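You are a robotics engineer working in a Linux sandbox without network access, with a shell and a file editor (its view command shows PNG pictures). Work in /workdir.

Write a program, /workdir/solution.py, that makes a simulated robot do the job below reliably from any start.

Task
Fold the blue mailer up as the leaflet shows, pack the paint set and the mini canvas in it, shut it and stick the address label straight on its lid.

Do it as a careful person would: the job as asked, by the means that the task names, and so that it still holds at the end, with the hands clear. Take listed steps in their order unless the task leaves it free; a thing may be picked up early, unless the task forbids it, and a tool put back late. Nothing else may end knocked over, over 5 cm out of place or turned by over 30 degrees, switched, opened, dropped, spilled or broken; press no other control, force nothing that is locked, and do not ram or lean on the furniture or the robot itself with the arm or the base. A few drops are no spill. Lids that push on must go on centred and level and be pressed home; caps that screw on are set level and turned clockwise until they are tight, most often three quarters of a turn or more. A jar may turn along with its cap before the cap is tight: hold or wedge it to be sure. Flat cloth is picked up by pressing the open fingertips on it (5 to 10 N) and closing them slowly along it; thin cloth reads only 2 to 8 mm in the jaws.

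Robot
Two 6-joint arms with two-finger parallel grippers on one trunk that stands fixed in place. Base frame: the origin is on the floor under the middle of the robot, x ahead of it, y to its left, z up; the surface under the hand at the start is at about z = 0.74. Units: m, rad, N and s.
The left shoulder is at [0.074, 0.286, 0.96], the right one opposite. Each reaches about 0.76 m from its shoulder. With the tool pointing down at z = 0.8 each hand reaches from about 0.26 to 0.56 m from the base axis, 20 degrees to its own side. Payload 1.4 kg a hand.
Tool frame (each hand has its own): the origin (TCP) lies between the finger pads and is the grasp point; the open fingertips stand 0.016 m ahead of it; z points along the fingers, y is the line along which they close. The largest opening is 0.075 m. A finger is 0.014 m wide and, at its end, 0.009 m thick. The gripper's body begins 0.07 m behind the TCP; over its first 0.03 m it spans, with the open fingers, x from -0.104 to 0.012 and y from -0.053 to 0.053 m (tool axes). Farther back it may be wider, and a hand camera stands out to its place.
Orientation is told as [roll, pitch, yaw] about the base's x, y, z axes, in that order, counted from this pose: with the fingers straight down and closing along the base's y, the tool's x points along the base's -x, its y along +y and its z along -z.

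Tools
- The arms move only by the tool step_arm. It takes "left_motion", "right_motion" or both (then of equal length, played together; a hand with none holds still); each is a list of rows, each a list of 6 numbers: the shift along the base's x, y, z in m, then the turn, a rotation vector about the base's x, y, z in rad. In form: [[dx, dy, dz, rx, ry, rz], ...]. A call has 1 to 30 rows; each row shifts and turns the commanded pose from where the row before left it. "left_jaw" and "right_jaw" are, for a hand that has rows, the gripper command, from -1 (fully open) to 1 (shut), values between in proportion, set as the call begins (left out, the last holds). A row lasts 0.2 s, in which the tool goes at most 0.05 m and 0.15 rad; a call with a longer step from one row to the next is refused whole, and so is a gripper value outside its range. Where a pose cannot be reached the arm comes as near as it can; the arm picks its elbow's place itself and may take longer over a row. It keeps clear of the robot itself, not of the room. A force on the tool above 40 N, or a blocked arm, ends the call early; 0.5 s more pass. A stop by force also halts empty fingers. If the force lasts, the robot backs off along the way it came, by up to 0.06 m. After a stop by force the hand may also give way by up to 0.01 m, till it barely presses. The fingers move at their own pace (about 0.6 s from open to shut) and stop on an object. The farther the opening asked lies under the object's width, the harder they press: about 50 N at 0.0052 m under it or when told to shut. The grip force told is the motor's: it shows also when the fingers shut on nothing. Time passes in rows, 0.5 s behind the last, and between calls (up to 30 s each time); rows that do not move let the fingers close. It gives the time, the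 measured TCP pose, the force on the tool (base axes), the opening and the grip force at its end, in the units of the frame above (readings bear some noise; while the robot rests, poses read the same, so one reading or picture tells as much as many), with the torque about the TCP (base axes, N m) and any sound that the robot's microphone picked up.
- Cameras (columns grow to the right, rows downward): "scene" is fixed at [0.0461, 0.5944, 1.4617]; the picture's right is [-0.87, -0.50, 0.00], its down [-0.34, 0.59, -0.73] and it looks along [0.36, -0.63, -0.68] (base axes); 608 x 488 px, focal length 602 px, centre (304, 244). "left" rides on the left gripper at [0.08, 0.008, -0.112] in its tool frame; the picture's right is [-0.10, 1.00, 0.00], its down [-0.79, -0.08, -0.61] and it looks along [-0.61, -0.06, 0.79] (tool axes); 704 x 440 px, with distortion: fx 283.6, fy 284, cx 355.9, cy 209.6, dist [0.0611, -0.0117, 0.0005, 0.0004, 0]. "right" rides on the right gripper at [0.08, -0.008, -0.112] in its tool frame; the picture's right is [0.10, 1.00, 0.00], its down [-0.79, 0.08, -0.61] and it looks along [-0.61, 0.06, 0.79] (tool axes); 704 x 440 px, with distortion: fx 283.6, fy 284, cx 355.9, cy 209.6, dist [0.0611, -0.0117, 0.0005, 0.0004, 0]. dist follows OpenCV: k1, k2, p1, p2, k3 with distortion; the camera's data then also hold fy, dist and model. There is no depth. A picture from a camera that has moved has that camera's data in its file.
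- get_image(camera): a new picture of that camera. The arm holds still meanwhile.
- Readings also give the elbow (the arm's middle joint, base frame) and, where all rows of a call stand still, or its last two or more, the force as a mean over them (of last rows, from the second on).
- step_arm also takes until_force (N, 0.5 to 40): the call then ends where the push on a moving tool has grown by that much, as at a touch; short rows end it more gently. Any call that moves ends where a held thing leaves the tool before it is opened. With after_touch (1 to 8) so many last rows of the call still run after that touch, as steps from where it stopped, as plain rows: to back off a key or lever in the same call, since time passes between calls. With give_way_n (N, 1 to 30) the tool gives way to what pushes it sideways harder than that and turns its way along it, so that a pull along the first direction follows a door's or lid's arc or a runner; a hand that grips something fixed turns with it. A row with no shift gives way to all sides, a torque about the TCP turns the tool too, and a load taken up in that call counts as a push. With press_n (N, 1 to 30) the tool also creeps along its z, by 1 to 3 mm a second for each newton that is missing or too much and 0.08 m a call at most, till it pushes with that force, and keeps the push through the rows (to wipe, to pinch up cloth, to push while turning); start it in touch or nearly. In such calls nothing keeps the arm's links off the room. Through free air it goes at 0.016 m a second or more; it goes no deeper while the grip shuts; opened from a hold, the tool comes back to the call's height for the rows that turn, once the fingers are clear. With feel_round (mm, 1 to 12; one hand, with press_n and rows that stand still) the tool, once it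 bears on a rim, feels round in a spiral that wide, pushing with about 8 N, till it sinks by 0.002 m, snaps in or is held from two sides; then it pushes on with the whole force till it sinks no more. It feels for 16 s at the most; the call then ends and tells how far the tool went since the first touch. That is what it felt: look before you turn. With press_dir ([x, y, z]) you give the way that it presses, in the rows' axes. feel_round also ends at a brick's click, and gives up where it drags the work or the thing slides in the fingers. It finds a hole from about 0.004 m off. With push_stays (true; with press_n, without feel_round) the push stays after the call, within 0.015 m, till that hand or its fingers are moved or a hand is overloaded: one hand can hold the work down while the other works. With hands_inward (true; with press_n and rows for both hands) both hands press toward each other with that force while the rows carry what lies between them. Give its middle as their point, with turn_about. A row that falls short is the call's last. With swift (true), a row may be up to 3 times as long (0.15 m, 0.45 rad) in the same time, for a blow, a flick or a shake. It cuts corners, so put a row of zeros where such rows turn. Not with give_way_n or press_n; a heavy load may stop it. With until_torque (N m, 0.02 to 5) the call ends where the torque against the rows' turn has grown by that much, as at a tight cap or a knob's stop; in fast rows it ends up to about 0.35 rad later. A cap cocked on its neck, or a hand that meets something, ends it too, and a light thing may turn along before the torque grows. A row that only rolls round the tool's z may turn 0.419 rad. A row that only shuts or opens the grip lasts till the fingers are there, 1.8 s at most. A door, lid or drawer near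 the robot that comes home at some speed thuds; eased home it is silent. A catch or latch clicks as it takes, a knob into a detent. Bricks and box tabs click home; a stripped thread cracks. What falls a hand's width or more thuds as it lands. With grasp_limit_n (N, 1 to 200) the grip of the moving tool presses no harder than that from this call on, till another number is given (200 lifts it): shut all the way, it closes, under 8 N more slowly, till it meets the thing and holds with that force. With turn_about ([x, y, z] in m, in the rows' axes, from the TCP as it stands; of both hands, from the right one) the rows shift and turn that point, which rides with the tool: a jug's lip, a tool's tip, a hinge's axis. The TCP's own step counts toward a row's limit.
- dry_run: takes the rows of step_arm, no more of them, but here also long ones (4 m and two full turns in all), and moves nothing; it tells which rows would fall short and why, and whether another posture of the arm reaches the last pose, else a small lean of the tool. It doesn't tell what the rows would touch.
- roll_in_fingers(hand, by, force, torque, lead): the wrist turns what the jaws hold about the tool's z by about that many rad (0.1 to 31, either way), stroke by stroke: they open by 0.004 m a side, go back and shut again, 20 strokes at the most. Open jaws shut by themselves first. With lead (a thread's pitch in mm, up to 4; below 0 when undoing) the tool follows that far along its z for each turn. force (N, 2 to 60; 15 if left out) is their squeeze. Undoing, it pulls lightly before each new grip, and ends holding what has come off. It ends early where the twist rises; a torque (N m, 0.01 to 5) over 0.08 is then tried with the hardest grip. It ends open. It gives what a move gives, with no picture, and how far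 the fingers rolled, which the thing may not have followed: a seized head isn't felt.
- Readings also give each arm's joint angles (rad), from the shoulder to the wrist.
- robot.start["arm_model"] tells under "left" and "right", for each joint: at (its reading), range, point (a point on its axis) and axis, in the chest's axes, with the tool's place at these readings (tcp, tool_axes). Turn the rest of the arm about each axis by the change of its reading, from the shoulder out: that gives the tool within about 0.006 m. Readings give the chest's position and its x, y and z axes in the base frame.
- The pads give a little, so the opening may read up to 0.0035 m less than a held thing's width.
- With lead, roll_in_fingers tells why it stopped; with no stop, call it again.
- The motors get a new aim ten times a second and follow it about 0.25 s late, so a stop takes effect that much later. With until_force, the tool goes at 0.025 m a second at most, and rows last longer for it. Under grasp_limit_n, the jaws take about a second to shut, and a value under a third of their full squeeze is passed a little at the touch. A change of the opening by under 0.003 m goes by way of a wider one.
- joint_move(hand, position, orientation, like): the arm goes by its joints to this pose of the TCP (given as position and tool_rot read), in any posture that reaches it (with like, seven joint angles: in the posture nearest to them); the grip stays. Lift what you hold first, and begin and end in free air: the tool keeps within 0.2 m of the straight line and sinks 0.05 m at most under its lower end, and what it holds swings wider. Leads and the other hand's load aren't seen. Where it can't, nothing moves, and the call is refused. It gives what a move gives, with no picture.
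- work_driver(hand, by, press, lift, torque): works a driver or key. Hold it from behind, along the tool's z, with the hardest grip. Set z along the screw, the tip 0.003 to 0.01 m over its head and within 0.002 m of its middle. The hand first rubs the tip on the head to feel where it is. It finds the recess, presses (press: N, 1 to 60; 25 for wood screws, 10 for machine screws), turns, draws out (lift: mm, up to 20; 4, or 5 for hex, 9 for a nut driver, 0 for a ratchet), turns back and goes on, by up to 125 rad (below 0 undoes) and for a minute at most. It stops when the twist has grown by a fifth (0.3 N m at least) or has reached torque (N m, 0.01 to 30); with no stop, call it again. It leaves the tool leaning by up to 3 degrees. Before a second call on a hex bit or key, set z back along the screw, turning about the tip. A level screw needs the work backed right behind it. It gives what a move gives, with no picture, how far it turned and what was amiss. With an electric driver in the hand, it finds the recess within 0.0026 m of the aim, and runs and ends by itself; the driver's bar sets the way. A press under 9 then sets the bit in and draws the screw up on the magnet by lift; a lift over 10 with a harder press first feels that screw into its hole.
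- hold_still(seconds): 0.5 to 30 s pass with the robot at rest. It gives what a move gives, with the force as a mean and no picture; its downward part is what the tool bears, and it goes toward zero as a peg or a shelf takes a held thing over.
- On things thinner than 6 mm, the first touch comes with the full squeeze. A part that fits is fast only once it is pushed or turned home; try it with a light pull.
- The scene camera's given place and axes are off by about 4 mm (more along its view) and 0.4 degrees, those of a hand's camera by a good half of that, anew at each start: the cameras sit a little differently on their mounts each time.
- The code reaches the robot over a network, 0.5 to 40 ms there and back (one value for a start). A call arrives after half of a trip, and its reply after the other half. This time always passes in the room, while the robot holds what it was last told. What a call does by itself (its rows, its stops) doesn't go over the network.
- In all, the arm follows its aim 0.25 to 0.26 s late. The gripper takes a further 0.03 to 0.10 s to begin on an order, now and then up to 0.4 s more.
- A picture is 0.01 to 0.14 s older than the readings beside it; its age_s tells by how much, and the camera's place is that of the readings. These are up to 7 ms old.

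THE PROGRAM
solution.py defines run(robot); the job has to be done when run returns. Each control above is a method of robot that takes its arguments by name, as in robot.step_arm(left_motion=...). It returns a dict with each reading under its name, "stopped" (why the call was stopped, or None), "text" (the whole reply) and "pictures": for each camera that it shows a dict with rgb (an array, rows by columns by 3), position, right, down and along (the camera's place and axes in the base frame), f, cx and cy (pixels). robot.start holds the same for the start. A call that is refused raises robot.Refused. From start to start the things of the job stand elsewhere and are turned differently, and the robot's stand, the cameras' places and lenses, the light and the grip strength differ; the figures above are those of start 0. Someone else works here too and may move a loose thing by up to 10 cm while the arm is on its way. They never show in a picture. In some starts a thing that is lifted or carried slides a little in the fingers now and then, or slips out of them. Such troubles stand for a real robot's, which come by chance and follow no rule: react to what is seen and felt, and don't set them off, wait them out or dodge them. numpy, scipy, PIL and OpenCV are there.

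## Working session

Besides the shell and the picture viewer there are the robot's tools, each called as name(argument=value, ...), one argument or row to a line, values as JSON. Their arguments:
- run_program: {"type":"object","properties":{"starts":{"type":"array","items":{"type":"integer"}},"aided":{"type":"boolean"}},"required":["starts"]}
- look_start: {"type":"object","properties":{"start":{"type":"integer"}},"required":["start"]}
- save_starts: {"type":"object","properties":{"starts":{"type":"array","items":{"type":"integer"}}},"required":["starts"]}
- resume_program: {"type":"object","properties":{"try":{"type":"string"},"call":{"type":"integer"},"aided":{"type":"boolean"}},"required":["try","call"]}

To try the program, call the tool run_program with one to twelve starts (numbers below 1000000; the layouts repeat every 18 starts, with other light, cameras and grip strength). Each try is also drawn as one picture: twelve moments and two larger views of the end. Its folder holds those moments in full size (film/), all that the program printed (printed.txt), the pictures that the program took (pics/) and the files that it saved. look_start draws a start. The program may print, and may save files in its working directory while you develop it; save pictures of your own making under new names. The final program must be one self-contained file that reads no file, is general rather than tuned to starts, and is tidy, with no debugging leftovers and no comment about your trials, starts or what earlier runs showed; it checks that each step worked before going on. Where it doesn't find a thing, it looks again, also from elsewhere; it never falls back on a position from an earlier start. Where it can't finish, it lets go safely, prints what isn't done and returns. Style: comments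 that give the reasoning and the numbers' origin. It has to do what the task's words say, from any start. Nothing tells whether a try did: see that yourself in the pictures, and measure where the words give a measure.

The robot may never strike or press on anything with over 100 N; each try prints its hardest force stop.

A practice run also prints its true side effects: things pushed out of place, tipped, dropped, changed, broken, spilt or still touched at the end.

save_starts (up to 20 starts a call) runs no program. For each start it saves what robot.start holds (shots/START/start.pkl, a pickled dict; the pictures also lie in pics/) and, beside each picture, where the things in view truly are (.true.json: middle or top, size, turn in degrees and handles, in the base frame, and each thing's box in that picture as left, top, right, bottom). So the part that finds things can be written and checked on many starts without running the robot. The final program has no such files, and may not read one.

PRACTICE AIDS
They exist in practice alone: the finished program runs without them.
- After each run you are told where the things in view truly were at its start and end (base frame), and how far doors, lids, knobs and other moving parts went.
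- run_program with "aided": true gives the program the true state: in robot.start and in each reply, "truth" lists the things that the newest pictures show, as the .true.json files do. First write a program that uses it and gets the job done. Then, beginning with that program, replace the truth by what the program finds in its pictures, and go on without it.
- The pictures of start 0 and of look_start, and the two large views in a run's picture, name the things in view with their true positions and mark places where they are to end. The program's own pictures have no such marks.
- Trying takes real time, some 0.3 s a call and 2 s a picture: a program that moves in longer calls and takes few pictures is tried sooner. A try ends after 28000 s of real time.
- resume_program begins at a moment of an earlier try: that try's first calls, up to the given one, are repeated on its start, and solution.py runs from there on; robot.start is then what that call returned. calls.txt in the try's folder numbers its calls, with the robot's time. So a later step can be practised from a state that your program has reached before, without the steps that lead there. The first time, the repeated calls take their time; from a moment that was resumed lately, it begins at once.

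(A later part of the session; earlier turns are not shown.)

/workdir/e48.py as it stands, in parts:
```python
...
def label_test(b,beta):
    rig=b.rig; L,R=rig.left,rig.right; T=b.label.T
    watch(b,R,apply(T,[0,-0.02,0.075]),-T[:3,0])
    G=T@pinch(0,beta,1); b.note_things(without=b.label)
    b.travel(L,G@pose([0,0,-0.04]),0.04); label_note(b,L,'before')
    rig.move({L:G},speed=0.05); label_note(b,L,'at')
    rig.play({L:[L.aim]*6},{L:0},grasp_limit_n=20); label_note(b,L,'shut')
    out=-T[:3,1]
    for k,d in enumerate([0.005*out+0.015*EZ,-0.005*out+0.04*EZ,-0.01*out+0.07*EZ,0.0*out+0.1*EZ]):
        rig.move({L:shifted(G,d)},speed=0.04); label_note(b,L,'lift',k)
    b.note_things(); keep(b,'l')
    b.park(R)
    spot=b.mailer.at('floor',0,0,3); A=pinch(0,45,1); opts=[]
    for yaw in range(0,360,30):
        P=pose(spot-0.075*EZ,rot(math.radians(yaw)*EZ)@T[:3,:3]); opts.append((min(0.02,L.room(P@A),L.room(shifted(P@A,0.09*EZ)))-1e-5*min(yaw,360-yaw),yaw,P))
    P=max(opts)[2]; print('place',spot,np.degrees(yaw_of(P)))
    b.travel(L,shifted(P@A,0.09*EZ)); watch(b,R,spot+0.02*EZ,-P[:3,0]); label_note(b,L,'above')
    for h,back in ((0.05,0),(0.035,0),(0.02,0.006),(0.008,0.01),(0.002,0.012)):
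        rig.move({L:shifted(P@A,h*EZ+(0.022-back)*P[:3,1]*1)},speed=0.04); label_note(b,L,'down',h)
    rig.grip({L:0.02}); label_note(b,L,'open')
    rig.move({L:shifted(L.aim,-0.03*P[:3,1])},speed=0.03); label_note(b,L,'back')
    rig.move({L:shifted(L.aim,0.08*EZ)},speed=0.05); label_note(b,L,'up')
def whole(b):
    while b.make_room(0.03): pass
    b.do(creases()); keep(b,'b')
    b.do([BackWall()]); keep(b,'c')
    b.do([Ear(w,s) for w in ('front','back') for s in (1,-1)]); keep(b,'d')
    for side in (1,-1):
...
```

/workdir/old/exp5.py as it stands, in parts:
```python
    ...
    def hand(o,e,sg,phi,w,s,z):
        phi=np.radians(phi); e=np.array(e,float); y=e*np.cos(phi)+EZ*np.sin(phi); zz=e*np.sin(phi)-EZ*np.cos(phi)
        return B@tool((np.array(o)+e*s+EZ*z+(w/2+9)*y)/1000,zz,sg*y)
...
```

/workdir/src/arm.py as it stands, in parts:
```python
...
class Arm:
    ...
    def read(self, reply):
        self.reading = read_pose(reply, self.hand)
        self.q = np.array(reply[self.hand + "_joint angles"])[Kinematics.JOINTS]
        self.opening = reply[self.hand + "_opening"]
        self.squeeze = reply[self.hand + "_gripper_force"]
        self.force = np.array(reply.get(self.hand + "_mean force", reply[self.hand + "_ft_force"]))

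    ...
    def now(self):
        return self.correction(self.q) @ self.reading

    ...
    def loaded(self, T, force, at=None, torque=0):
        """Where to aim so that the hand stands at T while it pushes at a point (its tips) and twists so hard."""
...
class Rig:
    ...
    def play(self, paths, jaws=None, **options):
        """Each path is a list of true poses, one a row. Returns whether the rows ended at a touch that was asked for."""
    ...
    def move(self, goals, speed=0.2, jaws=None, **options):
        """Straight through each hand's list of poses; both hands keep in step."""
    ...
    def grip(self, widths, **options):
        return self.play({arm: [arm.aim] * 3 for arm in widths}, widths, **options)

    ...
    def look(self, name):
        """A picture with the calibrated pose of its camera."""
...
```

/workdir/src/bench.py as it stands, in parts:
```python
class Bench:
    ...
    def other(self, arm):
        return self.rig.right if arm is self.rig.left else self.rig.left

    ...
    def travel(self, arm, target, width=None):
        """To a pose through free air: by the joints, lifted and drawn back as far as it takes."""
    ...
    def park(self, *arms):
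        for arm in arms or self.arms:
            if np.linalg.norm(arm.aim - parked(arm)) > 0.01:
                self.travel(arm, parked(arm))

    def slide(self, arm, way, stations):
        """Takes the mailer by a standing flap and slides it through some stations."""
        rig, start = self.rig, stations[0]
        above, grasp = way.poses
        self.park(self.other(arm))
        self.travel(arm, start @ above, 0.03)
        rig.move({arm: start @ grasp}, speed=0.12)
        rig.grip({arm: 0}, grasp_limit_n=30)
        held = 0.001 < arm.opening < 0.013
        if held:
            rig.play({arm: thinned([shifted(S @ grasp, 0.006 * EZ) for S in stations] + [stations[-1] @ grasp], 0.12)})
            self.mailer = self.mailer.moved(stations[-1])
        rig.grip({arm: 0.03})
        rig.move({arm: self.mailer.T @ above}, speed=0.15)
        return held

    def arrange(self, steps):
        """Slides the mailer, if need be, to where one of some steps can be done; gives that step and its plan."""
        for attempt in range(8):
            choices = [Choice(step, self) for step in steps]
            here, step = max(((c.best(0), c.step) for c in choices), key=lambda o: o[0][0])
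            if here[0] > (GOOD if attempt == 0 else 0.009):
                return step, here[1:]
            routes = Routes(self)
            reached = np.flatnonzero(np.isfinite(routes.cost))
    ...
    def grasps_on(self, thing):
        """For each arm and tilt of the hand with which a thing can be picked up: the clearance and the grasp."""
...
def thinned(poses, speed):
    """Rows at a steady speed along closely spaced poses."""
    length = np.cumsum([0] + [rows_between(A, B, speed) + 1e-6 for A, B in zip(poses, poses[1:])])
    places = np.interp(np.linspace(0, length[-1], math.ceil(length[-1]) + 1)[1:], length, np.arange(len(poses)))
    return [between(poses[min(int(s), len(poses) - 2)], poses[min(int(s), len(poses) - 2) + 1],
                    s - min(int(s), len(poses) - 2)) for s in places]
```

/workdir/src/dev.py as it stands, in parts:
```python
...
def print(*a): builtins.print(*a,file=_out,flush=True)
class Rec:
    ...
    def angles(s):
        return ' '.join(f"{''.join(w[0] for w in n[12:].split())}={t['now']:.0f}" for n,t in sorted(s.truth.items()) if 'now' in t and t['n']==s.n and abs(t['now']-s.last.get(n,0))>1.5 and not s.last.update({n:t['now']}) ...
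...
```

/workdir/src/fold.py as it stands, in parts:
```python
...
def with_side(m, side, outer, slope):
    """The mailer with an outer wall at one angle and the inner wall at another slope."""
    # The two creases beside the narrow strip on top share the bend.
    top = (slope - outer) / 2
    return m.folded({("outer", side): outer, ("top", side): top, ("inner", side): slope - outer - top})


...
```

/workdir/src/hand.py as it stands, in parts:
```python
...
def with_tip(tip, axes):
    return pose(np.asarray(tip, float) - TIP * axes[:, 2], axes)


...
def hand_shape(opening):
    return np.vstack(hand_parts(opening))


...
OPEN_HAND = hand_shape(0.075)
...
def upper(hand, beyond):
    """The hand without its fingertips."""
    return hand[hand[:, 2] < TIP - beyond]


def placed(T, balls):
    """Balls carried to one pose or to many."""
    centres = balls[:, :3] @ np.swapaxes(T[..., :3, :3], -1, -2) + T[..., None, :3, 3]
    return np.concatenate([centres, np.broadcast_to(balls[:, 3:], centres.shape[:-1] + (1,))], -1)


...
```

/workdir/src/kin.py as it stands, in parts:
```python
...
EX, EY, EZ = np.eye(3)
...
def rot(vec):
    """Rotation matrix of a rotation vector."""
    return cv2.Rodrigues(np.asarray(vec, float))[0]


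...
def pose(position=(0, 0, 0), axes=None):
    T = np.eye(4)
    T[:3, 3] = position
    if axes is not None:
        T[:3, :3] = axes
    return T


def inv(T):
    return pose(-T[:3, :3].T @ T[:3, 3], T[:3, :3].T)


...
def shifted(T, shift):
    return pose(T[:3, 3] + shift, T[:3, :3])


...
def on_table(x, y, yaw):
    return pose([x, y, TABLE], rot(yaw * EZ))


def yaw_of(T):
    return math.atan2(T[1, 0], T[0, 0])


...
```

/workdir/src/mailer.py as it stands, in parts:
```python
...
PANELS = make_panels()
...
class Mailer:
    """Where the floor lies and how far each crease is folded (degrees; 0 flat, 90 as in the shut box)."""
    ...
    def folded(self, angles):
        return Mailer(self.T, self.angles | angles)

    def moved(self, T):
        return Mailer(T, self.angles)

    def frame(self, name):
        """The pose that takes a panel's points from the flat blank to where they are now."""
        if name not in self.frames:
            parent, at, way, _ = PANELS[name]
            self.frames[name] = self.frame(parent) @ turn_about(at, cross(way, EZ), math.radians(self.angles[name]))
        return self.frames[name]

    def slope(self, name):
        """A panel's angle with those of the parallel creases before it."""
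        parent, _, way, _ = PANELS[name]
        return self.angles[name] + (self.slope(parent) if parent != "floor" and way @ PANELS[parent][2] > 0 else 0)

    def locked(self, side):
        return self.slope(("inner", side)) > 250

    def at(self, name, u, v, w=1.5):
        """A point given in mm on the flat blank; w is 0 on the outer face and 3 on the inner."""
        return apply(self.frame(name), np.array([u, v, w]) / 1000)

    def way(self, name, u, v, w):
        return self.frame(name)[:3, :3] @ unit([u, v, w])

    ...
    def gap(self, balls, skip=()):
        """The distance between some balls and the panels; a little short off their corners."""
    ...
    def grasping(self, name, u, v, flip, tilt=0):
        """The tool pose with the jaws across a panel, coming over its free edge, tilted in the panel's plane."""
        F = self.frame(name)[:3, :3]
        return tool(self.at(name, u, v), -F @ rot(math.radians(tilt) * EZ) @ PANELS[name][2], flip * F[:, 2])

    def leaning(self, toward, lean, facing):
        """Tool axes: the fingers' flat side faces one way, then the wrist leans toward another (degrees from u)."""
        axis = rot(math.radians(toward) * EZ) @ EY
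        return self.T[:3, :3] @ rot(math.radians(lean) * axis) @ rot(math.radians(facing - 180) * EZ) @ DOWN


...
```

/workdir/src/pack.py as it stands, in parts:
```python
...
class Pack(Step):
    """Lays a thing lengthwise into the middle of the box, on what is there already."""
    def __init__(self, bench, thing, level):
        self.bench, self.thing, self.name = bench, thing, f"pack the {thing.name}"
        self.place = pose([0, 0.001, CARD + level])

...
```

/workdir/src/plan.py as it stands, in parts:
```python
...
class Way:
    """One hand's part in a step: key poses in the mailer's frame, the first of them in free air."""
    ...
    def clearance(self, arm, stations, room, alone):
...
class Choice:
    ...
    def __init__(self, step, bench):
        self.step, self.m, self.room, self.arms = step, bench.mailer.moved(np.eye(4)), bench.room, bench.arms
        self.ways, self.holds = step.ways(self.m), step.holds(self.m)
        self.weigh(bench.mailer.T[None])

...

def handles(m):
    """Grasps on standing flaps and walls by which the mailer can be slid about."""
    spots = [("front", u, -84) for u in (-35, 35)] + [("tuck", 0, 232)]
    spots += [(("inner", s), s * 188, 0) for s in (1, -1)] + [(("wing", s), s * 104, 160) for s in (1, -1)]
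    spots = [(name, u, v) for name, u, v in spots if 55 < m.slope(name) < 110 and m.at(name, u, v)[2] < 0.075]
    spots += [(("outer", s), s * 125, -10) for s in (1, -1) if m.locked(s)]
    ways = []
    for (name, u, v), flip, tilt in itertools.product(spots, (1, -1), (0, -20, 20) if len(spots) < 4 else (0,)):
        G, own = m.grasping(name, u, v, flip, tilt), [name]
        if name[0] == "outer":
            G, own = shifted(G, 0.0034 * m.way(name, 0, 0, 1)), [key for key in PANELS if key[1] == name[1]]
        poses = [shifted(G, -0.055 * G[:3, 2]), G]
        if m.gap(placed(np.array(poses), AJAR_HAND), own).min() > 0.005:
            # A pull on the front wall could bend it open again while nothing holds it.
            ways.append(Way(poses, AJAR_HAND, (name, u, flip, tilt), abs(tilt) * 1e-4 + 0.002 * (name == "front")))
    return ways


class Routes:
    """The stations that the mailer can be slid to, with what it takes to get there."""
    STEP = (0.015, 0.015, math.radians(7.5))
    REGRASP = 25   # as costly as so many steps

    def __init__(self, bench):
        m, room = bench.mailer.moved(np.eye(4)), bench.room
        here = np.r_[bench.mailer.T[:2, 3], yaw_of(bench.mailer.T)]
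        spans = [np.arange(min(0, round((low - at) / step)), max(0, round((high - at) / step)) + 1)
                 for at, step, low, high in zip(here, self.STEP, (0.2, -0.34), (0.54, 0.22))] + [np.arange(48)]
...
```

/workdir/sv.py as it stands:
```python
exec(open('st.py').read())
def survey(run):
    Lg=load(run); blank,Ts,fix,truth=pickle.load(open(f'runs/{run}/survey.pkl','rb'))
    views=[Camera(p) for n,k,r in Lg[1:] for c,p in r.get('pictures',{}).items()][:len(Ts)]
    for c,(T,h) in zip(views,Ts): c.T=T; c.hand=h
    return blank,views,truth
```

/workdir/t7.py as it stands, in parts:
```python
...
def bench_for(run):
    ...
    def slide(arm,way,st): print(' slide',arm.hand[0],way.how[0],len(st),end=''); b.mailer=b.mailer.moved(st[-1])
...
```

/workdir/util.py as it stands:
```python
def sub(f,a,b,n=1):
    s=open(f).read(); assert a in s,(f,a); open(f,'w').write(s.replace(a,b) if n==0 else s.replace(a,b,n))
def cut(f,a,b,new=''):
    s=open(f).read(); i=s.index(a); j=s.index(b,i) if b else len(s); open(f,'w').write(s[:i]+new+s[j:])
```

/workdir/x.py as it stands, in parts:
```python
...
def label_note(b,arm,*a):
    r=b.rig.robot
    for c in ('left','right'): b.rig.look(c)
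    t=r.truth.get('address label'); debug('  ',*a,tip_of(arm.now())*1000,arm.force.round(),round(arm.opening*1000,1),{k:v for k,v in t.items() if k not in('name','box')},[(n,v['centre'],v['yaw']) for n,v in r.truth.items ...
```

View /workdir/pics/z.png

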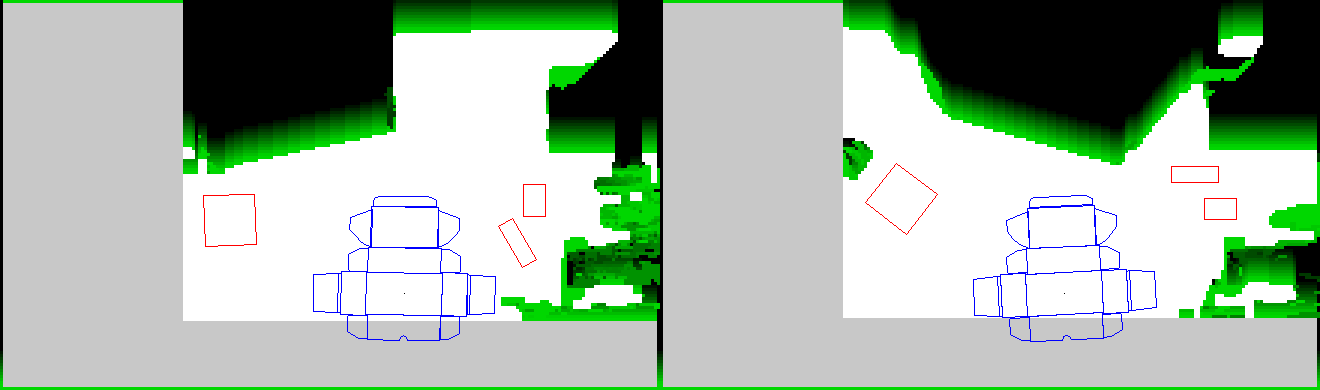

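```bash
cd /workdir && python3 - <<'E'
exec(open('/workdir/util.py').read())
cut('src/plan.py','def handles(m):','class Routes:','''def handles(m):
    """Holds by which the mailer can be slid about: on standing flaps and walls, or with both fingertips on the card."""
    spots = [("front", u, -84) for u in (-35, 35)] + [("tuck", 0, 232)]
    spots += [(("inner", s), s * 188, 0) for s in (1, -1)] + [(("wing", s), s * 104, 160) for s in (1, -1)]
    spots = [(name, u, v) for name, u, v in spots if 55 < m.slope(name) < 110 and m.at(name, u, v)[2] < 0.075]
    spots += [(("outer", s), s * 125, -10) for s in (1, -1) if m.locked(s)]
    ways = []
    for (name, u, v), flip, tilt in itertools.product(spots, (1, -1), (0, -20, 20) if len(spots) < 4 else (0,)):
        # The jaws come down nearer to upright than the flap stands, and turn it that far.
        turn = np.clip(88 - m.slope(name), -8, 18)
        G, own = m.folded({name: m.angles[name] + turn}).grasping(name, u, v, flip, tilt), [name]
        if name[0] == "outer":
            G, own = shifted(G, 0.0034 * m.way(name, 0, 0, 1)), [key for key in PANELS if key[1] == name[1]]
        poses, width = [shifted(G, -0.055 * G[:3, 2]), G], 0.028 + 0.001 * abs(turn)
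        if m.gap(placed(np.array(poses), hand_shape(width)), own).min() > 0.005:
            # A pull on the front wall could bend it open again while nothing holds it.
            ways.append(Way(poses, hand_shape(width), (name, width), abs(tilt) * 1e-4 + 0.002 * (name == "front")))
    if not ways:
        shut = m.slope("lid") > 170
        for name, v in [("lid", 156)] if shut else [("floor", 0), ("lid", 156)] if m.angles["back"] < 10 else []:
            for facing in range(0, 360, 90):
                G = with_tip(m.at(name, 0, v, 0 if shut else 3), m.leaning(0, 0, facing))
                ways.append(Way([shifted(G, 0.04 * EZ), G], OPEN_HAND, (name, 0.065), presses=True))
    return ways


''')
cut('src/bench.py','    def slide(self','    def arrange','''    def slide(self, arm, way, stations):
        """Takes hold of the mailer and slides it through some stations."""
        rig, start, width = self.rig, stations[0], way.how[1]
        above, grasp = way.poses
        self.park(self.other(arm))
        self.travel(arm, start @ above, width)
        rig.move({arm: start @ grasp}, speed=0.1)
        if way.presses:
            rig.move({arm: arm.loaded(start @ grasp, -8 * EZ)}, speed=0.05)
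            rig.play({arm: [arm.loaded(T, -8 * EZ) for T in thinned([S @ grasp for S in stations], 0.08)]})
            self.mailer = self.mailer.moved(arm.now() @ inv(grasp)).levelled()
        else:
            rig.grip({arm: 0}, grasp_limit_n=30)
            if 0.001 < arm.opening < 0.013:
                rig.play({arm: thinned([shifted(S @ grasp, 0.006 * EZ) for S in stations] + [stations[-1] @ grasp], 0.12)})
                self.mailer = self.mailer.moved(stations[-1])
            rig.grip({arm: width})
        rig.move({arm: self.mailer.T @ above}, speed=0.15)

''')
sub('src/bench.py','self.mailer.moved(arm.now() @ inv(grasp)).levelled()','self.mailer.moved(arm.now() @ inv(grasp))')
sub('src/mailer.py','        return Mailer(T, self.angles)','        return Mailer(on_table(*T[:2, 3], yaw_of(T)), self.angles)')
sub('src/mailer.py','''    def frame(self''','''    def own(self):
        """The same in its own frame."""
        return Mailer(np.eye(4), self.angles)

    def frame(self''')
sub('src/plan.py','bench.mailer.moved(np.eye(4))','bench.mailer.own()',0)
sub('e48.py',"label_note(b,L,'up')\n","""label_note(b,L,'up')
    b.park(R); b.look(L); m=b.mailer; ways=[w for w in handles(m.own()) if w.how[0]=='lid']
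    st=np.array([shifted(m.T,[-0.03*s,-0.04*s,0])@pose(axes=rot(0.4*s*EZ)) for s in np.linspace(0,1,6)])
    v,_,a,w=max((w.clearance(a,st,b.room,True).min(),k,a,w) for k,(a,w) in enumerate(itertools.product(b.arms,ways)))
    b.slide(a,w,st); print('drag',v,st[-1][:2,3],np.degrees(yaw_of(st[-1])),b.mailer.T[:2,3]); b.look(a); print(b.mailer.T[:2,3],np.degrees(yaw_of(b.mailer.T)))
""")
E
(python3 t7.py 073_start2 074_start8 074_start10 074_start15 > /tmp/a.txt 2>&1 &  python3 t7.py 074_start0 073_start11 074_start14 073_start12 >/tmp/b.txt 2>&1; wait); cat /tmp/a.txt /tmp/b.txt | sed 's/ flap>/>/g; s/ in>/>/g; s/slide/s/g; s/(.inner., /i/g; s/(.wing., /w/g; s/ear>/e>/g;s/pack the//g'
```

```text
 073_start2 <top> <top> s r i-1) 21 <front> <tuck> <wing> <wing> <back wall> s r i-1) 6 <back e> <back e> <front e> <front e> <side wall> s r i-1) 2 <side wall over> <side wall> <side wall over> <tuck> <  paint set right (1, 0) > <  canvas right (1, -12) > s r ('outer', -1) 2 <lid> time 15

 074_start8 <top> <top> s l i1) 20 <front> <wing> <wing> <tuck> <back wall> s l i1) 5 <back e> <back e> <front e> <front e> s r i-1) 4 <side wall> <side wall over> s r i-1) 3 <side wall> <side wall over> <tuck> <  paint set right (1, -12) > <  canvas right (1, -12) > <lid> time 13

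 074_start10 <top> s r i-1) 8 <front> <tuck> s r tuck 4 <top> <wing> s r w1) 8 <wing> <back wall> s r i-1) 6 <back e> <back e> <front e> <front e> s r i-1) 2 <side wall> <side wall over> <side wall> <side wall over> <tuck> <  paint set right (1, 0) > !! there is no room to  canvas
 time 18

 074_start15 <front> s r front 11 <tuck> <top> <wing> s r i1) 11 <top> s l i-1) 16 <wing> <back wall> s l i-1) 11 <back e> <back e> <front e> <front e> s r i-1) 4 <side wall> <side wall over> s r i-1) 3 <side wall> <side wall over> <tuck> aside paint set [ 0.23 -0.21] [ 0.48 -0.42] right 12 <  paint set right (1, -12) > <  canvas right (1, -12) > <lid> time 18

 074_start0 aside paint set [ 0.38 -0.27] [ 0.5  -0.46] right 0 <top> <top> s r i1) 4 <front> s r i1) 11 <wing> <wing> <tuck> s r w-1) 3 <back wall> <front e> s r i1) 15 <back e> <back e> <front e> <side wall> s r i-1) 3 <side wall over> s r ('outer', 1) 2 <side wall> s r ('outer', 1) 4 <side wall over> <tuck> <  paint set right (1, 0) > !! there is no room to  canvas
 time 26

 073_start11 aside canvas [ 0.45 -0.28] [ 0.44 -0.48] right -12 aside paint set [ 0.33 -0.38] [ 0.34 -0.44] right 0 <tuck> s r tuck 25 <front> <wing> <wing> s r front 22 <top> <top> s r w1) 8 <back wall> s r i-1) 14 <back e> <back e> <front e> <front e> s r i-1) 5 <side wall> s r i-1) 4 <side wall over> <side wall> s r ('outer', 1) 2 <side wall over> <tuck> <  paint set right (1, 0) > <  canvas right (1, 0) > s r ('outer', -1) 3 <lid> time 24

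 074_start14 aside canvas [ 0.24 -0.45] [ 0.42 -0.54] right -36 <tuck> s r tuck 10 <top> <front> <wing> s r i-1) 8 <top> s r i1) 15 <wing> <back wall> s r i1) 10 <back e> <front e> <front e> <back e> <side wall> s r i-1) 3 <side wall over> <side wall> s r ('outer', 1) 3 <side wall over> <tuck> <  paint set right (1, 0) > <  canvas right (1, -12) > s r ('outer', -1) 2 <lid> time 20

 073_start12 aside paint set [ 0.43 -0.34] [ 0.46 -0.48] right 0 <top> <wing> s r w-1) 8 <wing> s r w-1) 8 <top> <tuck> <front> <back wall> s r i1) 9 <back e> <back e> <front e> <front e> <side wall> <side wall over> <side wall> s r ('outer', 1) 4 <side wall over> <tuck> <  paint set right (1, 0) > !! there is no room to  canvas
 time 19
```

```bash
cd /workdir && cat > t9.py <<'E'
exec(open('t7.py').read().split("if __name__")[0])
m=Mailer(on_table(0.35,0.0,-1.5),{'front':90,'back':90,'lid':-58,'tuck':80,('wing',1):95,('wing',-1):95}); 
for s in (1,-1): m=with_side(m,s,90,270).folded({('front ear',s):90,('back ear',s):90})
for run in ('074_start10','074_start0','073_start12'):
    b=bench_for(run); b.mailer=m; t=b.goods[1]; print(t.T[:2,3],{(a.hand[0],k):round(g*1000) for (a,k),(g,_) in b.grasps_on(t).items()},[w.how for w in Pack(b,t,0.018).ways(m.own())])
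m=m.own()
for flip in (1,-1):
  for tilt in (0,-12,12,-24,24,-36,36):
    G=pose([0,0.001,0.021])@t.grasp(flip,tilt); P=np.array([shifted(G,0.075*EZ),shifted(G,0.03*EZ),G]); B=placed(P,upper(hand_shape(0.059),0.01))
    print(flip,tilt,{n:round(1000*m.gap(B,[k for k in PANELS if k!=n]).min()) for n in PANELS if m.gap(B,[k for k in PANELS if k!=n]).min()<0.003})
E
python3 t9.py; ./b e48
```

```text
[ 0.26 -0.41] {} []
[ 0.5  -0.33] {} []
[ 0.66 -0.36] {} []
1 0 {'front': 3, 'back': 1, 'lid': 1, ('wing', 1): 2}
1 -12 {'back': 2, 'lid': 3, ('wing', 1): 2}
1 12 {'front': 1, 'back': -1, 'lid': -1, ('wing', 1): -3}
1 -24 {'back': 2, 'lid': 2}
1 24 {'front': -3, 'back': -3, 'lid': -1, ('front ear', 1): -3, ('back ear', 1): -3, ('wing', 1): -6, ('outer', 1): 0, ('inner', 1): 0}
1 -36 {'front': 2, 'back': 0, 'lid': 0}
1 36 {'front': -1, 'back': -3, 'lid': -2, ('front ear', 1): 0, ('back ear', 1): 0, ('wing', 1): -4, ('outer', 1): -3, ('top', 1): 0, ('inner', 1): 0}
-1 0 {'front': 3, 'back': 1, 'lid': 1, ('wing', -1): 2}
-1 -12 {'back': 2, 'lid': 3, ('wing', -1): 2}
-1 12 {'front': 1, 'back': -1, 'lid': -1, ('wing', -1): -3}
-1 -24 {'back': 2, 'lid': 2}
-1 24 {'front': -3, 'back': -3, 'lid': -1, ('front ear', -1): -3, ('back ear', -1): -3, ('wing', -1): -6, ('outer', -1): 0, ('inner', -1): 0}
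-1 -36 {'front': 2, 'back': 0, 'lid': 0}
-1 36 {'front': -1, 'back': -3, 'lid': -2, ('front ear', -1): 0, ('back ear', -1): 0, ('wing', -1): -4, ('outer', -1): -3, ('top', -1): 0, ('inner', -1): 0}
```

run_program(
  starts=[2,8,15,11,4,5],
  aided=true,
)

```text
start 2: the program ran to its end; ended at 775 s after 509 calls; force stops 5, the hardest at 42 N; side effects: post mailer right side is still touched; post mailer right inner is still touched; post mailer left side is still touched; picture: runs/076_start2/film.png
truly, at the start (base frame, m): blue mailer middle [0.362, -0.122, 0.742], turned -110.0 degrees; paint set middle [0.399, -0.403, 0.749], turned 56.0 degrees; blue mailer inside top [0.365, -0.123, 0.743], turned -110.0 degrees; mini canvas middle [0.26, -0.441, 0.748], turned -75.0 degrees; address label middle [0.471, 0.217, 0.815], turned -59.0 degrees; blue mailer right inner wall middle [0.298, -0.293, 0.742], turned to -0.0 degrees (shut 90.0, open 0.0); blue mailer left front ear middle [0.326, 0.004, 0.742], turned to -0.0 degrees (shut 90.0, open 0.0); blue mailer right wall top middle [0.309, -0.263, 0.742], turned to -0.0 degrees (shut 90.0, open 0.0); blue mailer front wall middle [0.288, -0.095, 0.742], turned to -0.0 degrees (shut 90.0, open 0.0); blue mailer right outer wall middle [0.32, -0.233, 0.742], turned to -0.0 degrees (shut 90.0, open 0.0); blue mailer right back ear middle [0.397, -0.248, 0.742], turned to -0.0 degrees (shut 90.0, open 0.0); blue mailer left outer wall middle [0.403, -0.011, 0.742], turned to -0.0 degrees (shut 90.0, open 0.0); blue mailer right front ear middle [0.252, -0.195, 0.742], turned to -0.0 degrees (shut 90.0, open 0.0); blue mailer left wall top middle [0.414, 0.019, 0.742], turned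 to -0.0 degrees (shut 90.0, open 0.0); blue mailer left inner wall middle [0.425, 0.049, 0.742], turned to -0.0 degrees (shut 90.0, open 0.0); easel cheek middle [0.331, -0.558, 0.827], turned -90.0 degrees
truly, at the end (base frame, m): blue mailer middle [0.348, -0.106, 0.741], turned -63.0 degrees; paint set middle [0.399, -0.403, 0.749], turned 56.0 degrees; blue mailer inside top [0.352, -0.104, 0.743], turned -63.0 degrees; address label middle [0.471, 0.217, 0.815], turned -59.0 degrees; blue mailer right front ear middle [0.35, -0.2, 0.776], turned to 90.0 degrees (shut 90.0, open 0.0); blue mailer left outer wall middle [0.294, -0.001, 0.741], turned to -0.0 degrees (shut 90.0, open 0.0); blue mailer right inner wall middle [0.386, -0.179, 0.775], turned to 117.0 degrees (shut 90.0, open 0.0); blue mailer right outer wall middle [0.389, -0.184, 0.771], turned to 90.4 degrees (shut 90.0, open 0.0); blue mailer left wall top middle [0.28, 0.027, 0.744], turned to 42.4 degrees (shut 90.0, open 0.0); blue mailer right wall top middle [0.387, -0.181, 0.802], turned to 62.7 degrees (shut 90.0, open 0.0); blue mailer left inner wall middle [0.277, 0.033, 0.774], turned to 39.3 degrees (shut 90.0, open 0.0); blue mailer left back ear middle [0.338, -0.011, 0.773], turned to 79.5 degrees (shut 90.0, open 0.0); blue mailer left front ear middle [0.271, -0.046, 0.776], turned to 80.0 degrees (shut 90.0, open 0.0); blue mailer right back ear middle [0.417, -0.166, 0.773], turned to 90.0 degrees (shut 90.0, open 0.0); blue mailer front wall middle [0.294, -0.134, 0.768], turned to 64.7 degrees (shut 90.0, open 0.0); blue mailer back wall middle [0.397, -0.081, 0.771], turned to 78.9 degrees (shut 90.0, open 0.0)
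truly, parts that move: blue mailer right inner wall turns from 90 (shut) to 0 (open) degrees: -0 at the start, -0.1 to 117.2 on the way, 117 at the end; blue mailer left front ear turns from 90 (shut) to 0 (open) degrees: -0 at the start, -0 to 135.9 on the way, 80 at the end; blue mailer right wall top turns from 90 (shut) to 0 (open) degrees: -0 at the start, -0 to 71.9 on the way, 62.7 at the end; blue mailer front wall turns from 90 (shut) to 0 (open) degrees: -0 at the start, -0 to 131.4 on the way, 64.7 at the end; blue mailer right outer wall turns from 90 (shut) to 0 (open) degrees: -0 at the start, -0.4 to 90.4 on the way, 90.4 at the end; blue mailer right back ear turns from 90 (shut) to 0 (open) degrees: -0 at the start, -41.8 to 136.4 on the way, 90 at the end; blue mailer left outer wall turns from 90 (shut) to 0 (open) degrees: -0 at the start, -0.2 to 2.3 on the way, -0 at the end; blue mailer right front ear turns from 90 (shut) to 0 (open) degrees: -0 at the start, -2.8 to 135.2 on the way, 90 at the end
EXC

start 8: the program ran to its end; ended at 739 s after 500 calls; force stops 2, the hardest at 40 N; side effects: none; picture: runs/076_start8/film.png
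truly, at the start (base frame, m): blue mailer middle [0.346, 0.087, 0.741], turned -81.0 degrees; paint set middle [0.423, -0.217, 0.749], turned -72.0 degrees; blue mailer inside top [0.35, 0.087, 0.743], turned -81.0 degrees; mini canvas middle [0.323, -0.234, 0.748], turned -78.0 degrees; address label middle [0.511, 0.295, 0.815], turned -74.0 degrees; blue mailer right inner wall middle [0.374, -0.094, 0.741], turned to -0.0 degrees (shut 90.0, open 0.0); blue mailer right wall top middle [0.369, -0.062, 0.741], turned to -0.0 degrees (shut 90.0, open 0.0); blue mailer right front ear middle [0.286, -0.03, 0.741], turned to -0.0 degrees (shut 90.0, open 0.0); blue mailer right outer wall middle [0.364, -0.03, 0.741], turned to -0.0 degrees (shut 90.0, open 0.0); blue mailer right back ear middle [0.438, -0.006, 0.741], turned to 0.0 degrees (shut 90.0, open 0.0); blue mailer front wall middle [0.268, 0.074, 0.741], turned to 0.0 degrees (shut 90.0, open 0.0); blue mailer back wall middle [0.423, 0.099, 0.741], turned to -0.0 degrees (shut 90.0, open 0.0); blue mailer right lid wing middle [0.515, 0.014, 0.741], turned to 0.0 degrees (shut 90.0, open 0.0); blue mailer left inner wall middle [0.317, 0.267, 0.741], turned to -0.0 degrees (shut 90.0, open 0.0); blue mailer lid middle [0.499, 0.111, 0.741], turned to -0.0 degrees (shut 90.0, open 0.0); easel cheek middle [0.381, -0.408, 0.827], turned -90.0 degrees
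truly, at the end (base frame, m): blue mailer middle [0.385, 0.105, 0.741], turned 94.0 degrees; paint set middle [0.423, -0.217, 0.749], turned -72.0 degrees; blue mailer inside top [0.381, 0.105, 0.743], turned 94.0 degrees; mini canvas middle [0.323, -0.234, 0.748], turned -78.0 degrees; address label middle [0.511, 0.295, 0.815], turned -74.0 degrees; blue mailer right inner wall middle [0.379, 0.202, 0.804], turned to 65.4 degrees (shut 90.0, open 0.0); blue mailer right wall top middle [0.378, 0.23, 0.791], turned to 44.0 degrees (shut 90.0, open 0.0); blue mailer right back ear middle [0.346, 0.191, 0.773], turned to 80.7 degrees (shut 90.0, open 0.0); blue mailer right front ear middle [0.413, 0.196, 0.773], turned to 78.3 degrees (shut 90.0, open 0.0); blue mailer right outer wall middle [0.379, 0.212, 0.765], turned to 51.4 degrees (shut 90.0, open 0.0); blue mailer left inner wall middle [0.396, -0.058, 0.771], turned to 41.7 degrees (shut 90.0, open 0.0); blue mailer left back ear middle [0.357, 0.014, 0.773], turned to 78.3 degrees (shut 90.0, open 0.0); blue mailer right lid wing middle [0.281, 0.18, 0.833], turned to 77.4 degrees (shut 90.0, open 0.0); blue mailer left lid wing middle [0.292, 0.023, 0.834], turned to 92.1 degrees (shut 90.0, open 0.0); blue mailer left front ear middle [0.424, 0.018, 0.773], turned to 78.0 degrees (shut 90.0, open 0.0); blue mailer left wall top middle [0.395, -0.045, 0.743], turned to 27.0 degrees (shut 90.0, open 0.0)
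truly, parts that move: blue mailer right inner wall turns from 90 (shut) to 0 (open) degrees: -0 at the start, -0.1 to 111.2 on the way, 65.4 at the end; blue mailer right wall top turns from 90 (shut) to 0 (open) degrees: -0 at the start, -0 to 87.4 on the way, 44 at the end; blue mailer right front ear turns from 90 (shut) to 0 (open) degrees: -0 at the start, -28.3 to 131.5 on the way, 78.3 at the end; blue mailer right outer wall turns from 90 (shut) to 0 (open) degrees: -0 at the start, -0.3 to 90.3 on the way, 51.4 at the end; blue mailer right back ear turns from 90 (shut) to 0 (open) degrees: 0 at the start, -46.3 to 136.6 on the way, 80.7 at the end; blue mailer front wall turns from 90 (shut) to 0 (open) degrees: 0 at the start, 0 to 147.7 on the way, 82.7 at the end; blue mailer back wall turns from 90 (shut) to 0 (open) degrees: -0 at the start, -0.1 to 151.3 on the way, 79.7 at the end; blue mailer right lid wing turns from 90 (shut) to 0 (open) degrees: 0 at the start, 0 to 159.4 on the way, 77.4 at the end

start 15: the program ran to its end; ended at 665 s after 458 calls; force stops 3, the hardest at 50 N; side effects: none; picture: runs/076_start15/film.png
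truly, at the start (base frame, m): blue mailer middle [0.393, 0.045, 0.742], turned 68.0 degrees; paint set middle [0.235, -0.211, 0.749], turned 154.0 degrees; blue mailer inside top [0.39, 0.047, 0.743], turned 68.0 degrees; mini canvas middle [0.36, -0.314, 0.748], turned -110.0 degrees; address label middle [0.283, 0.324, 0.815], turned -66.0 degrees; blue mailer left inner wall middle [0.326, -0.125, 0.742], turned to -0.0 degrees (shut 90.0, open 0.0); blue mailer left wall top middle [0.338, -0.095, 0.742], turned to -0.0 degrees (shut 90.0, open 0.0); blue mailer left outer wall middle [0.35, -0.064, 0.742], turned to -0.0 degrees (shut 90.0, open 0.0); blue mailer back wall middle [0.32, 0.074, 0.742], turned to -0.0 degrees (shut 90.0, open 0.0); blue mailer lid middle [0.249, 0.103, 0.742], turned to -0.0 degrees (shut 90.0, open 0.0); blue mailer right back ear middle [0.361, 0.172, 0.742], turned to -0.0 degrees (shut 90.0, open 0.0); blue mailer right lid wing middle [0.285, 0.194, 0.742], turned to -0.0 degrees (shut 90.0, open 0.0); blue mailer left back ear middle [0.283, -0.025, 0.742], turned to -0.0 degrees (shut 90.0, open 0.0); blue mailer left front ear middle [0.426, -0.082, 0.742], turned to -0.0 degrees (shut 90.0, open 0.0); blue mailer tuck flap middle [0.181, 0.129, 0.742], turned to 0.0 degrees (shut 90.0, open 0.0); blue mailer right outer wall middle [0.437, 0.155, 0.742], turned to -0.0 degrees (shut 90.0, open 0.0)
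truly, at the end (base frame, m): blue mailer middle [0.377, 0.141, 0.741], turned 152.0 degrees; paint set middle [0.235, -0.211, 0.749], turned 154.0 degrees; blue mailer inside top [0.375, 0.138, 0.743], turned 152.0 degrees; mini canvas middle [0.36, -0.314, 0.748], turned -110.0 degrees; address label middle [0.283, 0.324, 0.815], turned -66.0 degrees; blue mailer tuck flap middle [0.308, 0.01, 0.862], turned to -45.7 degrees (shut 90.0, open 0.0); blue mailer right front ear middle [0.309, 0.24, 0.769], turned to -10.1 degrees (shut 90.0, open 0.0); blue mailer front wall middle [0.401, 0.187, 0.771], turned to 83.4 degrees (shut 90.0, open 0.0); blue mailer right outer wall middle [0.272, 0.196, 0.742], turned to 0.8 degrees (shut 90.0, open 0.0); blue mailer right inner wall middle [0.235, 0.216, 0.774], turned to 38.2 degrees (shut 90.0, open 0.0); blue mailer right lid wing middle [0.266, 0.091, 0.806], turned to 95.4 degrees (shut 90.0, open 0.0); blue mailer left lid wing middle [0.404, 0.018, 0.806], turned to 77.9 degrees (shut 90.0, open 0.0); blue mailer right wall top middle [0.244, 0.211, 0.744], turned to 35.1 degrees (shut 90.0, open 0.0); blue mailer lid middle [0.323, 0.038, 0.802], turned to 64.2 degrees (shut 90.0, open 0.0); blue mailer right back ear middle [0.247, 0.123, 0.748], turned to 1.0 degrees (shut 90.0, open 0.0); blue mailer back wall middle [0.341, 0.072, 0.748], turned to 13.6 degrees (shut 90.0, open 0.0)
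truly, parts that move: blue mailer left inner wall turns from 90 (shut) to 0 (open) degrees: -0 at the start, -0.5 to 81.3 on the way, 43.6 at the end; blue mailer left wall top turns from 90 (shut) to 0 (open) degrees: -0 at the start, -0.1 to 50.9 on the way, 21.3 at the end; blue mailer left outer wall turns from 90 (shut) to 0 (open) degrees: -0 at the start, -0.2 to 1 on the way, 0.7 at the end; blue mailer back wall turns from 90 (shut) to 0 (open) degrees: -0 at the start, -0.1 to 69.8 on the way, 13.6 at the end; blue mailer lid turns from 90 (shut) to 0 (open) degrees: -0 at the start, -0.4 to 110.4 on the way, 64.2 at the end; blue mailer right back ear turns from 90 (shut) to 0 (open) degrees: -0 at the start, -0 to 1.1 on the way, 1 at the end; blue mailer right lid wing turns from 90 (shut) to 0 (open) degrees: -0 at the start, -0 to 160 on the way, 95.4 at the end; blue mailer left back ear turns from 90 (shut) to 0 (open) degrees: -0 at the start, -0 to 1.4 on the way, 1 at the end
EXC

start 11: the program ran to its end; ended at 830 s after 555 calls; force stops 3, the hardest at 40 N; side effects: none; picture: runs/076_start11/film.png
truly, at the start (base frame, m): blue mailer middle [0.225, -0.173, 0.741], turned -91.0 degrees; paint set middle [0.339, -0.382, 0.749], turned -135.0 degrees; blue mailer inside top [0.229, -0.174, 0.743], turned -91.0 degrees; mini canvas middle [0.452, -0.282, 0.75], turned 59.0 degrees; address label middle [0.352, 0.23, 0.815], turned -88.0 degrees; blue mailer right outer wall middle [0.224, -0.291, 0.741], turned to 0.0 degrees (shut 90.0, open 0.0); blue mailer right wall top middle [0.223, -0.324, 0.741], turned to -0.0 degrees (shut 90.0, open 0.0); blue mailer right back ear middle [0.301, -0.281,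 0.741], turned to 0.0 degrees (shut 90.0, open 0.0); blue mailer right inner wall middle [0.223, -0.356, 0.741], turned to -0.0 degrees (shut 90.0, open 0.0); blue mailer left back ear middle [0.303, -0.068, 0.741], turned to 0.0 degrees (shut 90.0, open 0.0); blue mailer left wall top middle [0.227, -0.023, 0.741], turned to -0.0 degrees (shut 90.0, open 0.0); blue mailer left outer wall middle [0.226, -0.055, 0.741], turned to -0.0 degrees (shut 90.0, open 0.0); blue mailer left inner wall middle [0.227, 0.009, 0.741], turned to -0.0 degrees (shut 90.0, open 0.0); blue mailer right front ear middle [0.147, -0.279, 0.741], turned to 0.0 degrees (shut 90.0, open 0.0); blue mailer right lid wing middle [0.379, -0.274, 0.741], turned to 0.0 degrees (shut 90.0, open 0.0); blue mailer back wall middle [0.304, -0.174, 0.741], turned to -0.0 degrees (shut 90.0, open 0.0)
truly, at the end (base frame, m): blue mailer middle [0.384, -0.142, 0.742], turned 76.0 degrees; paint set middle [0.342, -0.457, 0.749], turned -150.0 degrees; blue mailer inside top [0.38, -0.141, 0.743], turned 76.0 degrees; mini canvas middle [0.462, -0.479, 0.748], turned 58.0 degrees; address label middle [0.352, 0.23, 0.815], turned -88.0 degrees; blue mailer right inner wall middle [0.407, -0.048, 0.802], turned to 69.0 degrees (shut 90.0, open 0.0); blue mailer right back ear middle [0.367, -0.046, 0.775], turned to 79.8 degrees (shut 90.0, open 0.0); blue mailer right wall top middle [0.413, -0.021, 0.791], turned to 44.6 degrees (shut 90.0, open 0.0); blue mailer right outer wall middle [0.409, -0.038, 0.765], turned to 51.8 degrees (shut 90.0, open 0.0); blue mailer right lid wing middle [0.295, -0.03, 0.825], turned to 63.1 degrees (shut 90.0, open 0.0); blue mailer left inner wall middle [0.346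, -0.295, 0.774], turned to 40.6 degrees (shut 90.0, open 0.0); blue mailer right front ear middle [0.437, -0.063, 0.773], turned to 79.0 degrees (shut 90.0, open 0.0); blue mailer left back ear middle [0.324, -0.218, 0.775], turned to 80.3 degrees (shut 90.0, open 0.0); blue mailer back wall middle [0.326, -0.127, 0.769], turned to 69.2 degrees (shut 90.0, open 0.0); blue mailer left front ear middle [0.394, -0.236, 0.772], turned to 77.5 degrees (shut 90.0, open 0.0); blue mailer left lid wing middle [0.257, -0.188, 0.827], turned to 93.9 degrees (shut 90.0, open 0.0)
truly, parts that move: blue mailer right outer wall turns from 90 (shut) to 0 (open) degrees: 0 at the start, -1.6 to 90.3 on the way, 51.8 at the end; blue mailer right wall top turns from 90 (shut) to 0 (open) degrees: -0 at the start, -0.1 to 88.7 on the way, 44.6 at the end; blue mailer right back ear turns from 90 (shut) to 0 (open) degrees: 0 at the start, -9.6 to 135.2 on the way, 79.8 at the end; blue mailer right inner wall turns from 90 (shut) to 0 (open) degrees: -0 at the start, -0.6 to 117.3 on the way, 69 at the end; blue mailer left back ear turns from 90 (shut) to 0 (open) degrees: 0 at the start, -9.6 to 136.5 on the way, 80.3 at the end; blue mailer left wall top turns from 90 (shut) to 0 (open) degrees: -0 at the start, -0.3 to 77.4 on the way, 37.6 at the end; blue mailer left outer wall turns from 90 (shut) to 0 (open) degrees: -0 at the start, -0.2 to 3.1 on the way, -0.1 at the end; blue mailer left inner wall turns from 90 (shut) to 0 (open) degrees: -0 at the start, -0.1 to 83.1 on the way, 40.6 at the end

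start 4: the program ran to its end; ended at 113 s after 103 calls; force stops 0; side effects: post label is still touched; picture: runs/076_start4/film.png
truly, at the start (base frame, m): blue mailer middle [0.295, -0.082, 0.741], turned -79.0 degrees; paint set middle [0.488, -0.398, 0.749], turned -180.0 degrees; blue mailer inside top [0.298, -0.081, 0.743], turned -79.0 degrees; mini canvas middle [0.471, -0.295, 0.748], turned 128.0 degrees; address label middle [0.465, 0.283, 0.815], turned -108.0 degrees; blue mailer left outer wall middle [0.273, 0.034, 0.741], turned to -0.0 degrees (shut 90.0, open 0.0); blue mailer left wall top middle [0.267, 0.066, 0.741], turned to -0.0 degrees (shut 90.0, open 0.0); blue mailer left inner wall middle [0.261, 0.098, 0.741], turned to -0.0 degrees (shut 90.0, open 0.0); blue mailer left back ear middle [0.351, 0.037, 0.741], turned to 0.0 degrees (shut 90.0, open 0.0); blue mailer left front ear middle [0.199, 0.009, 0.741], turned to -0.0 degrees (shut 90.0, open 0.0); easel cheek middle [0.331, -0.508, 0.827], turned -90.0 degrees; easel cheek middle [0.331, -0.55, 0.827], turned -90.0 degrees; blue mailer back wall middle [0.372, -0.068, 0.741], turned to -0.0 degrees (shut 90.0, open 0.0); blue mailer front wall middle [0.218, -0.096, 0.741], turned to 0.0 degrees (shut 90.0, open 0.0); blue mailer left lid wing middle [0.429, 0.043, 0.741], turned to 0.0 degrees (shut 90.0, open 0.0); cross bar middle [0.33, -0.592, 0.764], turned 0.0 degrees
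truly, at the end (base frame, m): blue mailer middle [0.295, -0.082, 0.741], turned -79.0 degrees; paint set middle [0.488, -0.398, 0.749], turned -180.0 degrees; blue mailer inside top [0.298, -0.081, 0.743], turned -79.0 degrees; mini canvas middle [0.471, -0.295, 0.748], turned 128.0 degrees; address label middle [0.301, -0.101, 0.775], turned -168.0 degrees; blue mailer back wall middle [0.372, -0.068, 0.741], turned to -0.0 degrees (shut 90.0, open 0.0); blue mailer front wall middle [0.218, -0.096, 0.741], turned to 0.0 degrees (shut 90.0, open 0.0); blue mailer left outer wall middle [0.273, 0.034, 0.741], turned to -0.0 degrees (shut 90.0, open 0.0); blue mailer left back ear middle [0.351, 0.037, 0.741], turned to 0.0 degrees (shut 90.0, open 0.0); blue mailer left front ear middle [0.199, 0.009, 0.741], turned to -0.0 degrees (shut 90.0, open 0.0); blue mailer right outer wall middle [0.316, -0.198, 0.741], turned to -0.0 degrees (shut 90.0, open 0.0); blue mailer right back ear middle [0.39, -0.172, 0.741], turned to 0.0 degrees (shut 90.0, open 0.0); blue mailer right front ear middle [0.238, -0.2, 0.741], turned to -0.0 degrees (shut 90.0, open 0.0); blue mailer left wall top middle [0.267, 0.066, 0.741], turned to -0.0 degrees (shut 90.0, open 0.0); blue mailer lid middle [0.447, -0.053, 0.741], turned to -0.0 degrees (shut 90.0, open 0.0); blue mailer right wall top middle [0.322, -0.23, 0.741], turned to -0.0 degrees (shut 90.0, open 0.0)
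truly, parts that move: blue mailer left outer wall turns from 90 (shut) to 0 (open) degrees: -0 at the start, -0 to -0 on the way, -0 at the end; blue mailer left wall top turns from 90 (shut) to 0 (open) degrees: -0 at the start, -0 to -0 on the way, -0 at the end; blue mailer left inner wall turns from 90 (shut) to 0 (open) degrees: -0 at the start, -0 to -0 on the way, -0 at the end; blue mailer left back ear turns from 90 (shut) to 0 (open) degrees: 0 at the start, 0 to 0 on the way, 0 at the end; blue mailer left front ear turns from 90 (shut) to 0 (open) degrees: -0 at the start, -0 to -0 on the way, -0 at the end; blue mailer back wall turns from 90 (shut) to 0 (open) degrees: -0 at the start, -0 to -0 on the way, -0 at the end; blue mailer front wall turns from 90 (shut) to 0 (open) degrees: 0 at the start, 0 to 0 on the way, 0 at the end; blue mailer left lid wing turns from 90 (shut) to 0 (open) degrees: 0 at the start, 0 to 0 on the way, 0 at the end
EXC

start 5: the program ran to its end; ended at 128 s after 124 calls; force stops 0; side effects: post label is still touched; picture: runs/076_start5/film.png
truly, at the start (base frame, m): blue mailer middle [0.421, 0.09, 0.741], turned -123.0 degrees; paint set middle [0.453, -0.285, 0.749], turned 134.0 degrees; blue mailer inside top [0.425, 0.088, 0.743], turned -123.0 degrees; mini canvas middle [0.441, -0.152, 0.748], turned 21.0 degrees; address label middle [0.399, 0.395, 0.815], turned -87.0 degrees; blue mailer right inner wall middle [0.322, -0.063, 0.741], turned to -0.0 degrees (shut 90.0, open 0.0); blue mailer right wall top middle [0.34, -0.036, 0.741], turned to -0.0 degrees (shut 90.0, open 0.0); blue mailer right outer wall middle [0.358, -0.009, 0.741], turned to -0.0 degrees (shut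 90.0, open 0.0); blue mailer right back ear middle [0.429, -0.041, 0.741], turned to 0.0 degrees (shut 90.0, open 0.0); blue mailer right front ear middle [0.299, 0.043, 0.741], turned to -0.0 degrees (shut 90.0, open 0.0); blue mailer right lid wing middle [0.499, -0.076, 0.741], turned to 0.0 degrees (shut 90.0, open 0.0); blue mailer front wall middle [0.356, 0.133, 0.741], turned to 0.0 degrees (shut 90.0, open 0.0); blue mailer left front ear middle [0.414, 0.221, 0.741], turned to -0.0 degrees (shut 90.0, open 0.0); blue mailer back wall middle [0.488, 0.048, 0.741], turned to -0.0 degrees (shut 90.0, open 0.0); blue mailer lid middle [0.552, 0.006, 0.741], turned to -0.0 degrees (shut 90.0, open 0.0); blue mailer left outer wall middle [0.485, 0.19, 0.741], turned to -0.0 degrees (shut 90.0, open 0.0)
truly, at the end (base frame, m): blue mailer middle [0.453, 0.04, 0.741], turned -124.0 degrees; paint set middle [0.453, -0.285, 0.749], turned 134.0 degrees; blue mailer inside top [0.457, 0.038, 0.743], turned -124.0 degrees; mini canvas middle [0.445, -0.166, 0.748], turned 5.0 degrees; address label middle [0.491, 0.043, 0.744], turned -88.0 degrees; blue mailer back wall middle [0.519, -0.003, 0.741], turned to 0.1 degrees (shut 90.0, open 0.0); blue mailer left back ear middle [0.576, 0.086, 0.741], turned to 0.1 degrees (shut 90.0, open 0.0); blue mailer left outer wall middle [0.519, 0.139, 0.742], turned to 0.2 degrees (shut 90.0, open 0.0); blue mailer lid middle [0.583, -0.046, 0.742], turned to 0.3 degrees (shut 90.0, open 0.0); blue mailer front wall middle [0.388, 0.084, 0.742], turned to 0.2 degrees (shut 90.0, open 0.0); blue mailer left lid wing middle [0.637, 0.036, 0.742], turned to 0.0 degrees (shut 90.0, open 0.0); blue mailer right back ear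 middle [0.459, -0.091, 0.742], turned to 0.0 degrees (shut 90.0, open 0.0); blue mailer left wall top middle [0.537, 0.166, 0.742], turned to -0.0 degrees (shut 90.0, open 0.0); blue mailer left front ear middle [0.448, 0.171, 0.742], turned to 0.0 degrees (shut 90.0, open 0.0); blue mailer right outer wall middle [0.388, -0.058, 0.742], turned to 0.1 degrees (shut 90.0, open 0.0); blue mailer right lid wing middle [0.528, -0.128, 0.742], turned to 0.3 degrees (shut 90.0, open 0.0)
truly, parts that move: blue mailer right inner wall turns from 90 (shut) to 0 (open) degrees: -0 at the start, -0 to -0 on the way, -0 at the end; blue mailer right wall top turns from 90 (shut) to 0 (open) degrees: -0 at the start, -0 to -0 on the way, 0 at the end; blue mailer right outer wall turns from 90 (shut) to 0 (open) degrees: -0 at the start, -0 to 0.1 on the way, 0.1 at the end; blue mailer right back ear turns from 90 (shut) to 0 (open) degrees: 0 at the start, 0 to 0 on the way, 0 at the end; blue mailer right front ear turns from 90 (shut) to 0 (open) degrees: -0 at the start, -0 to -0 on the way, 0 at the end; blue mailer right lid wing turns from 90 (shut) to 0 (open) degrees: 0 at the start, 0 to 0.3 on the way, 0.3 at the end; blue mailer front wall turns from 90 (shut) to 0 (open) degrees: 0 at the start, 0 to 0.2 on the way, 0.2 at the end; blue mailer left front ear turns from 90 (shut) to 0 (open) degrees: -0 at the start, -0 to -0 on the way, 0 at the end
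EXC
```

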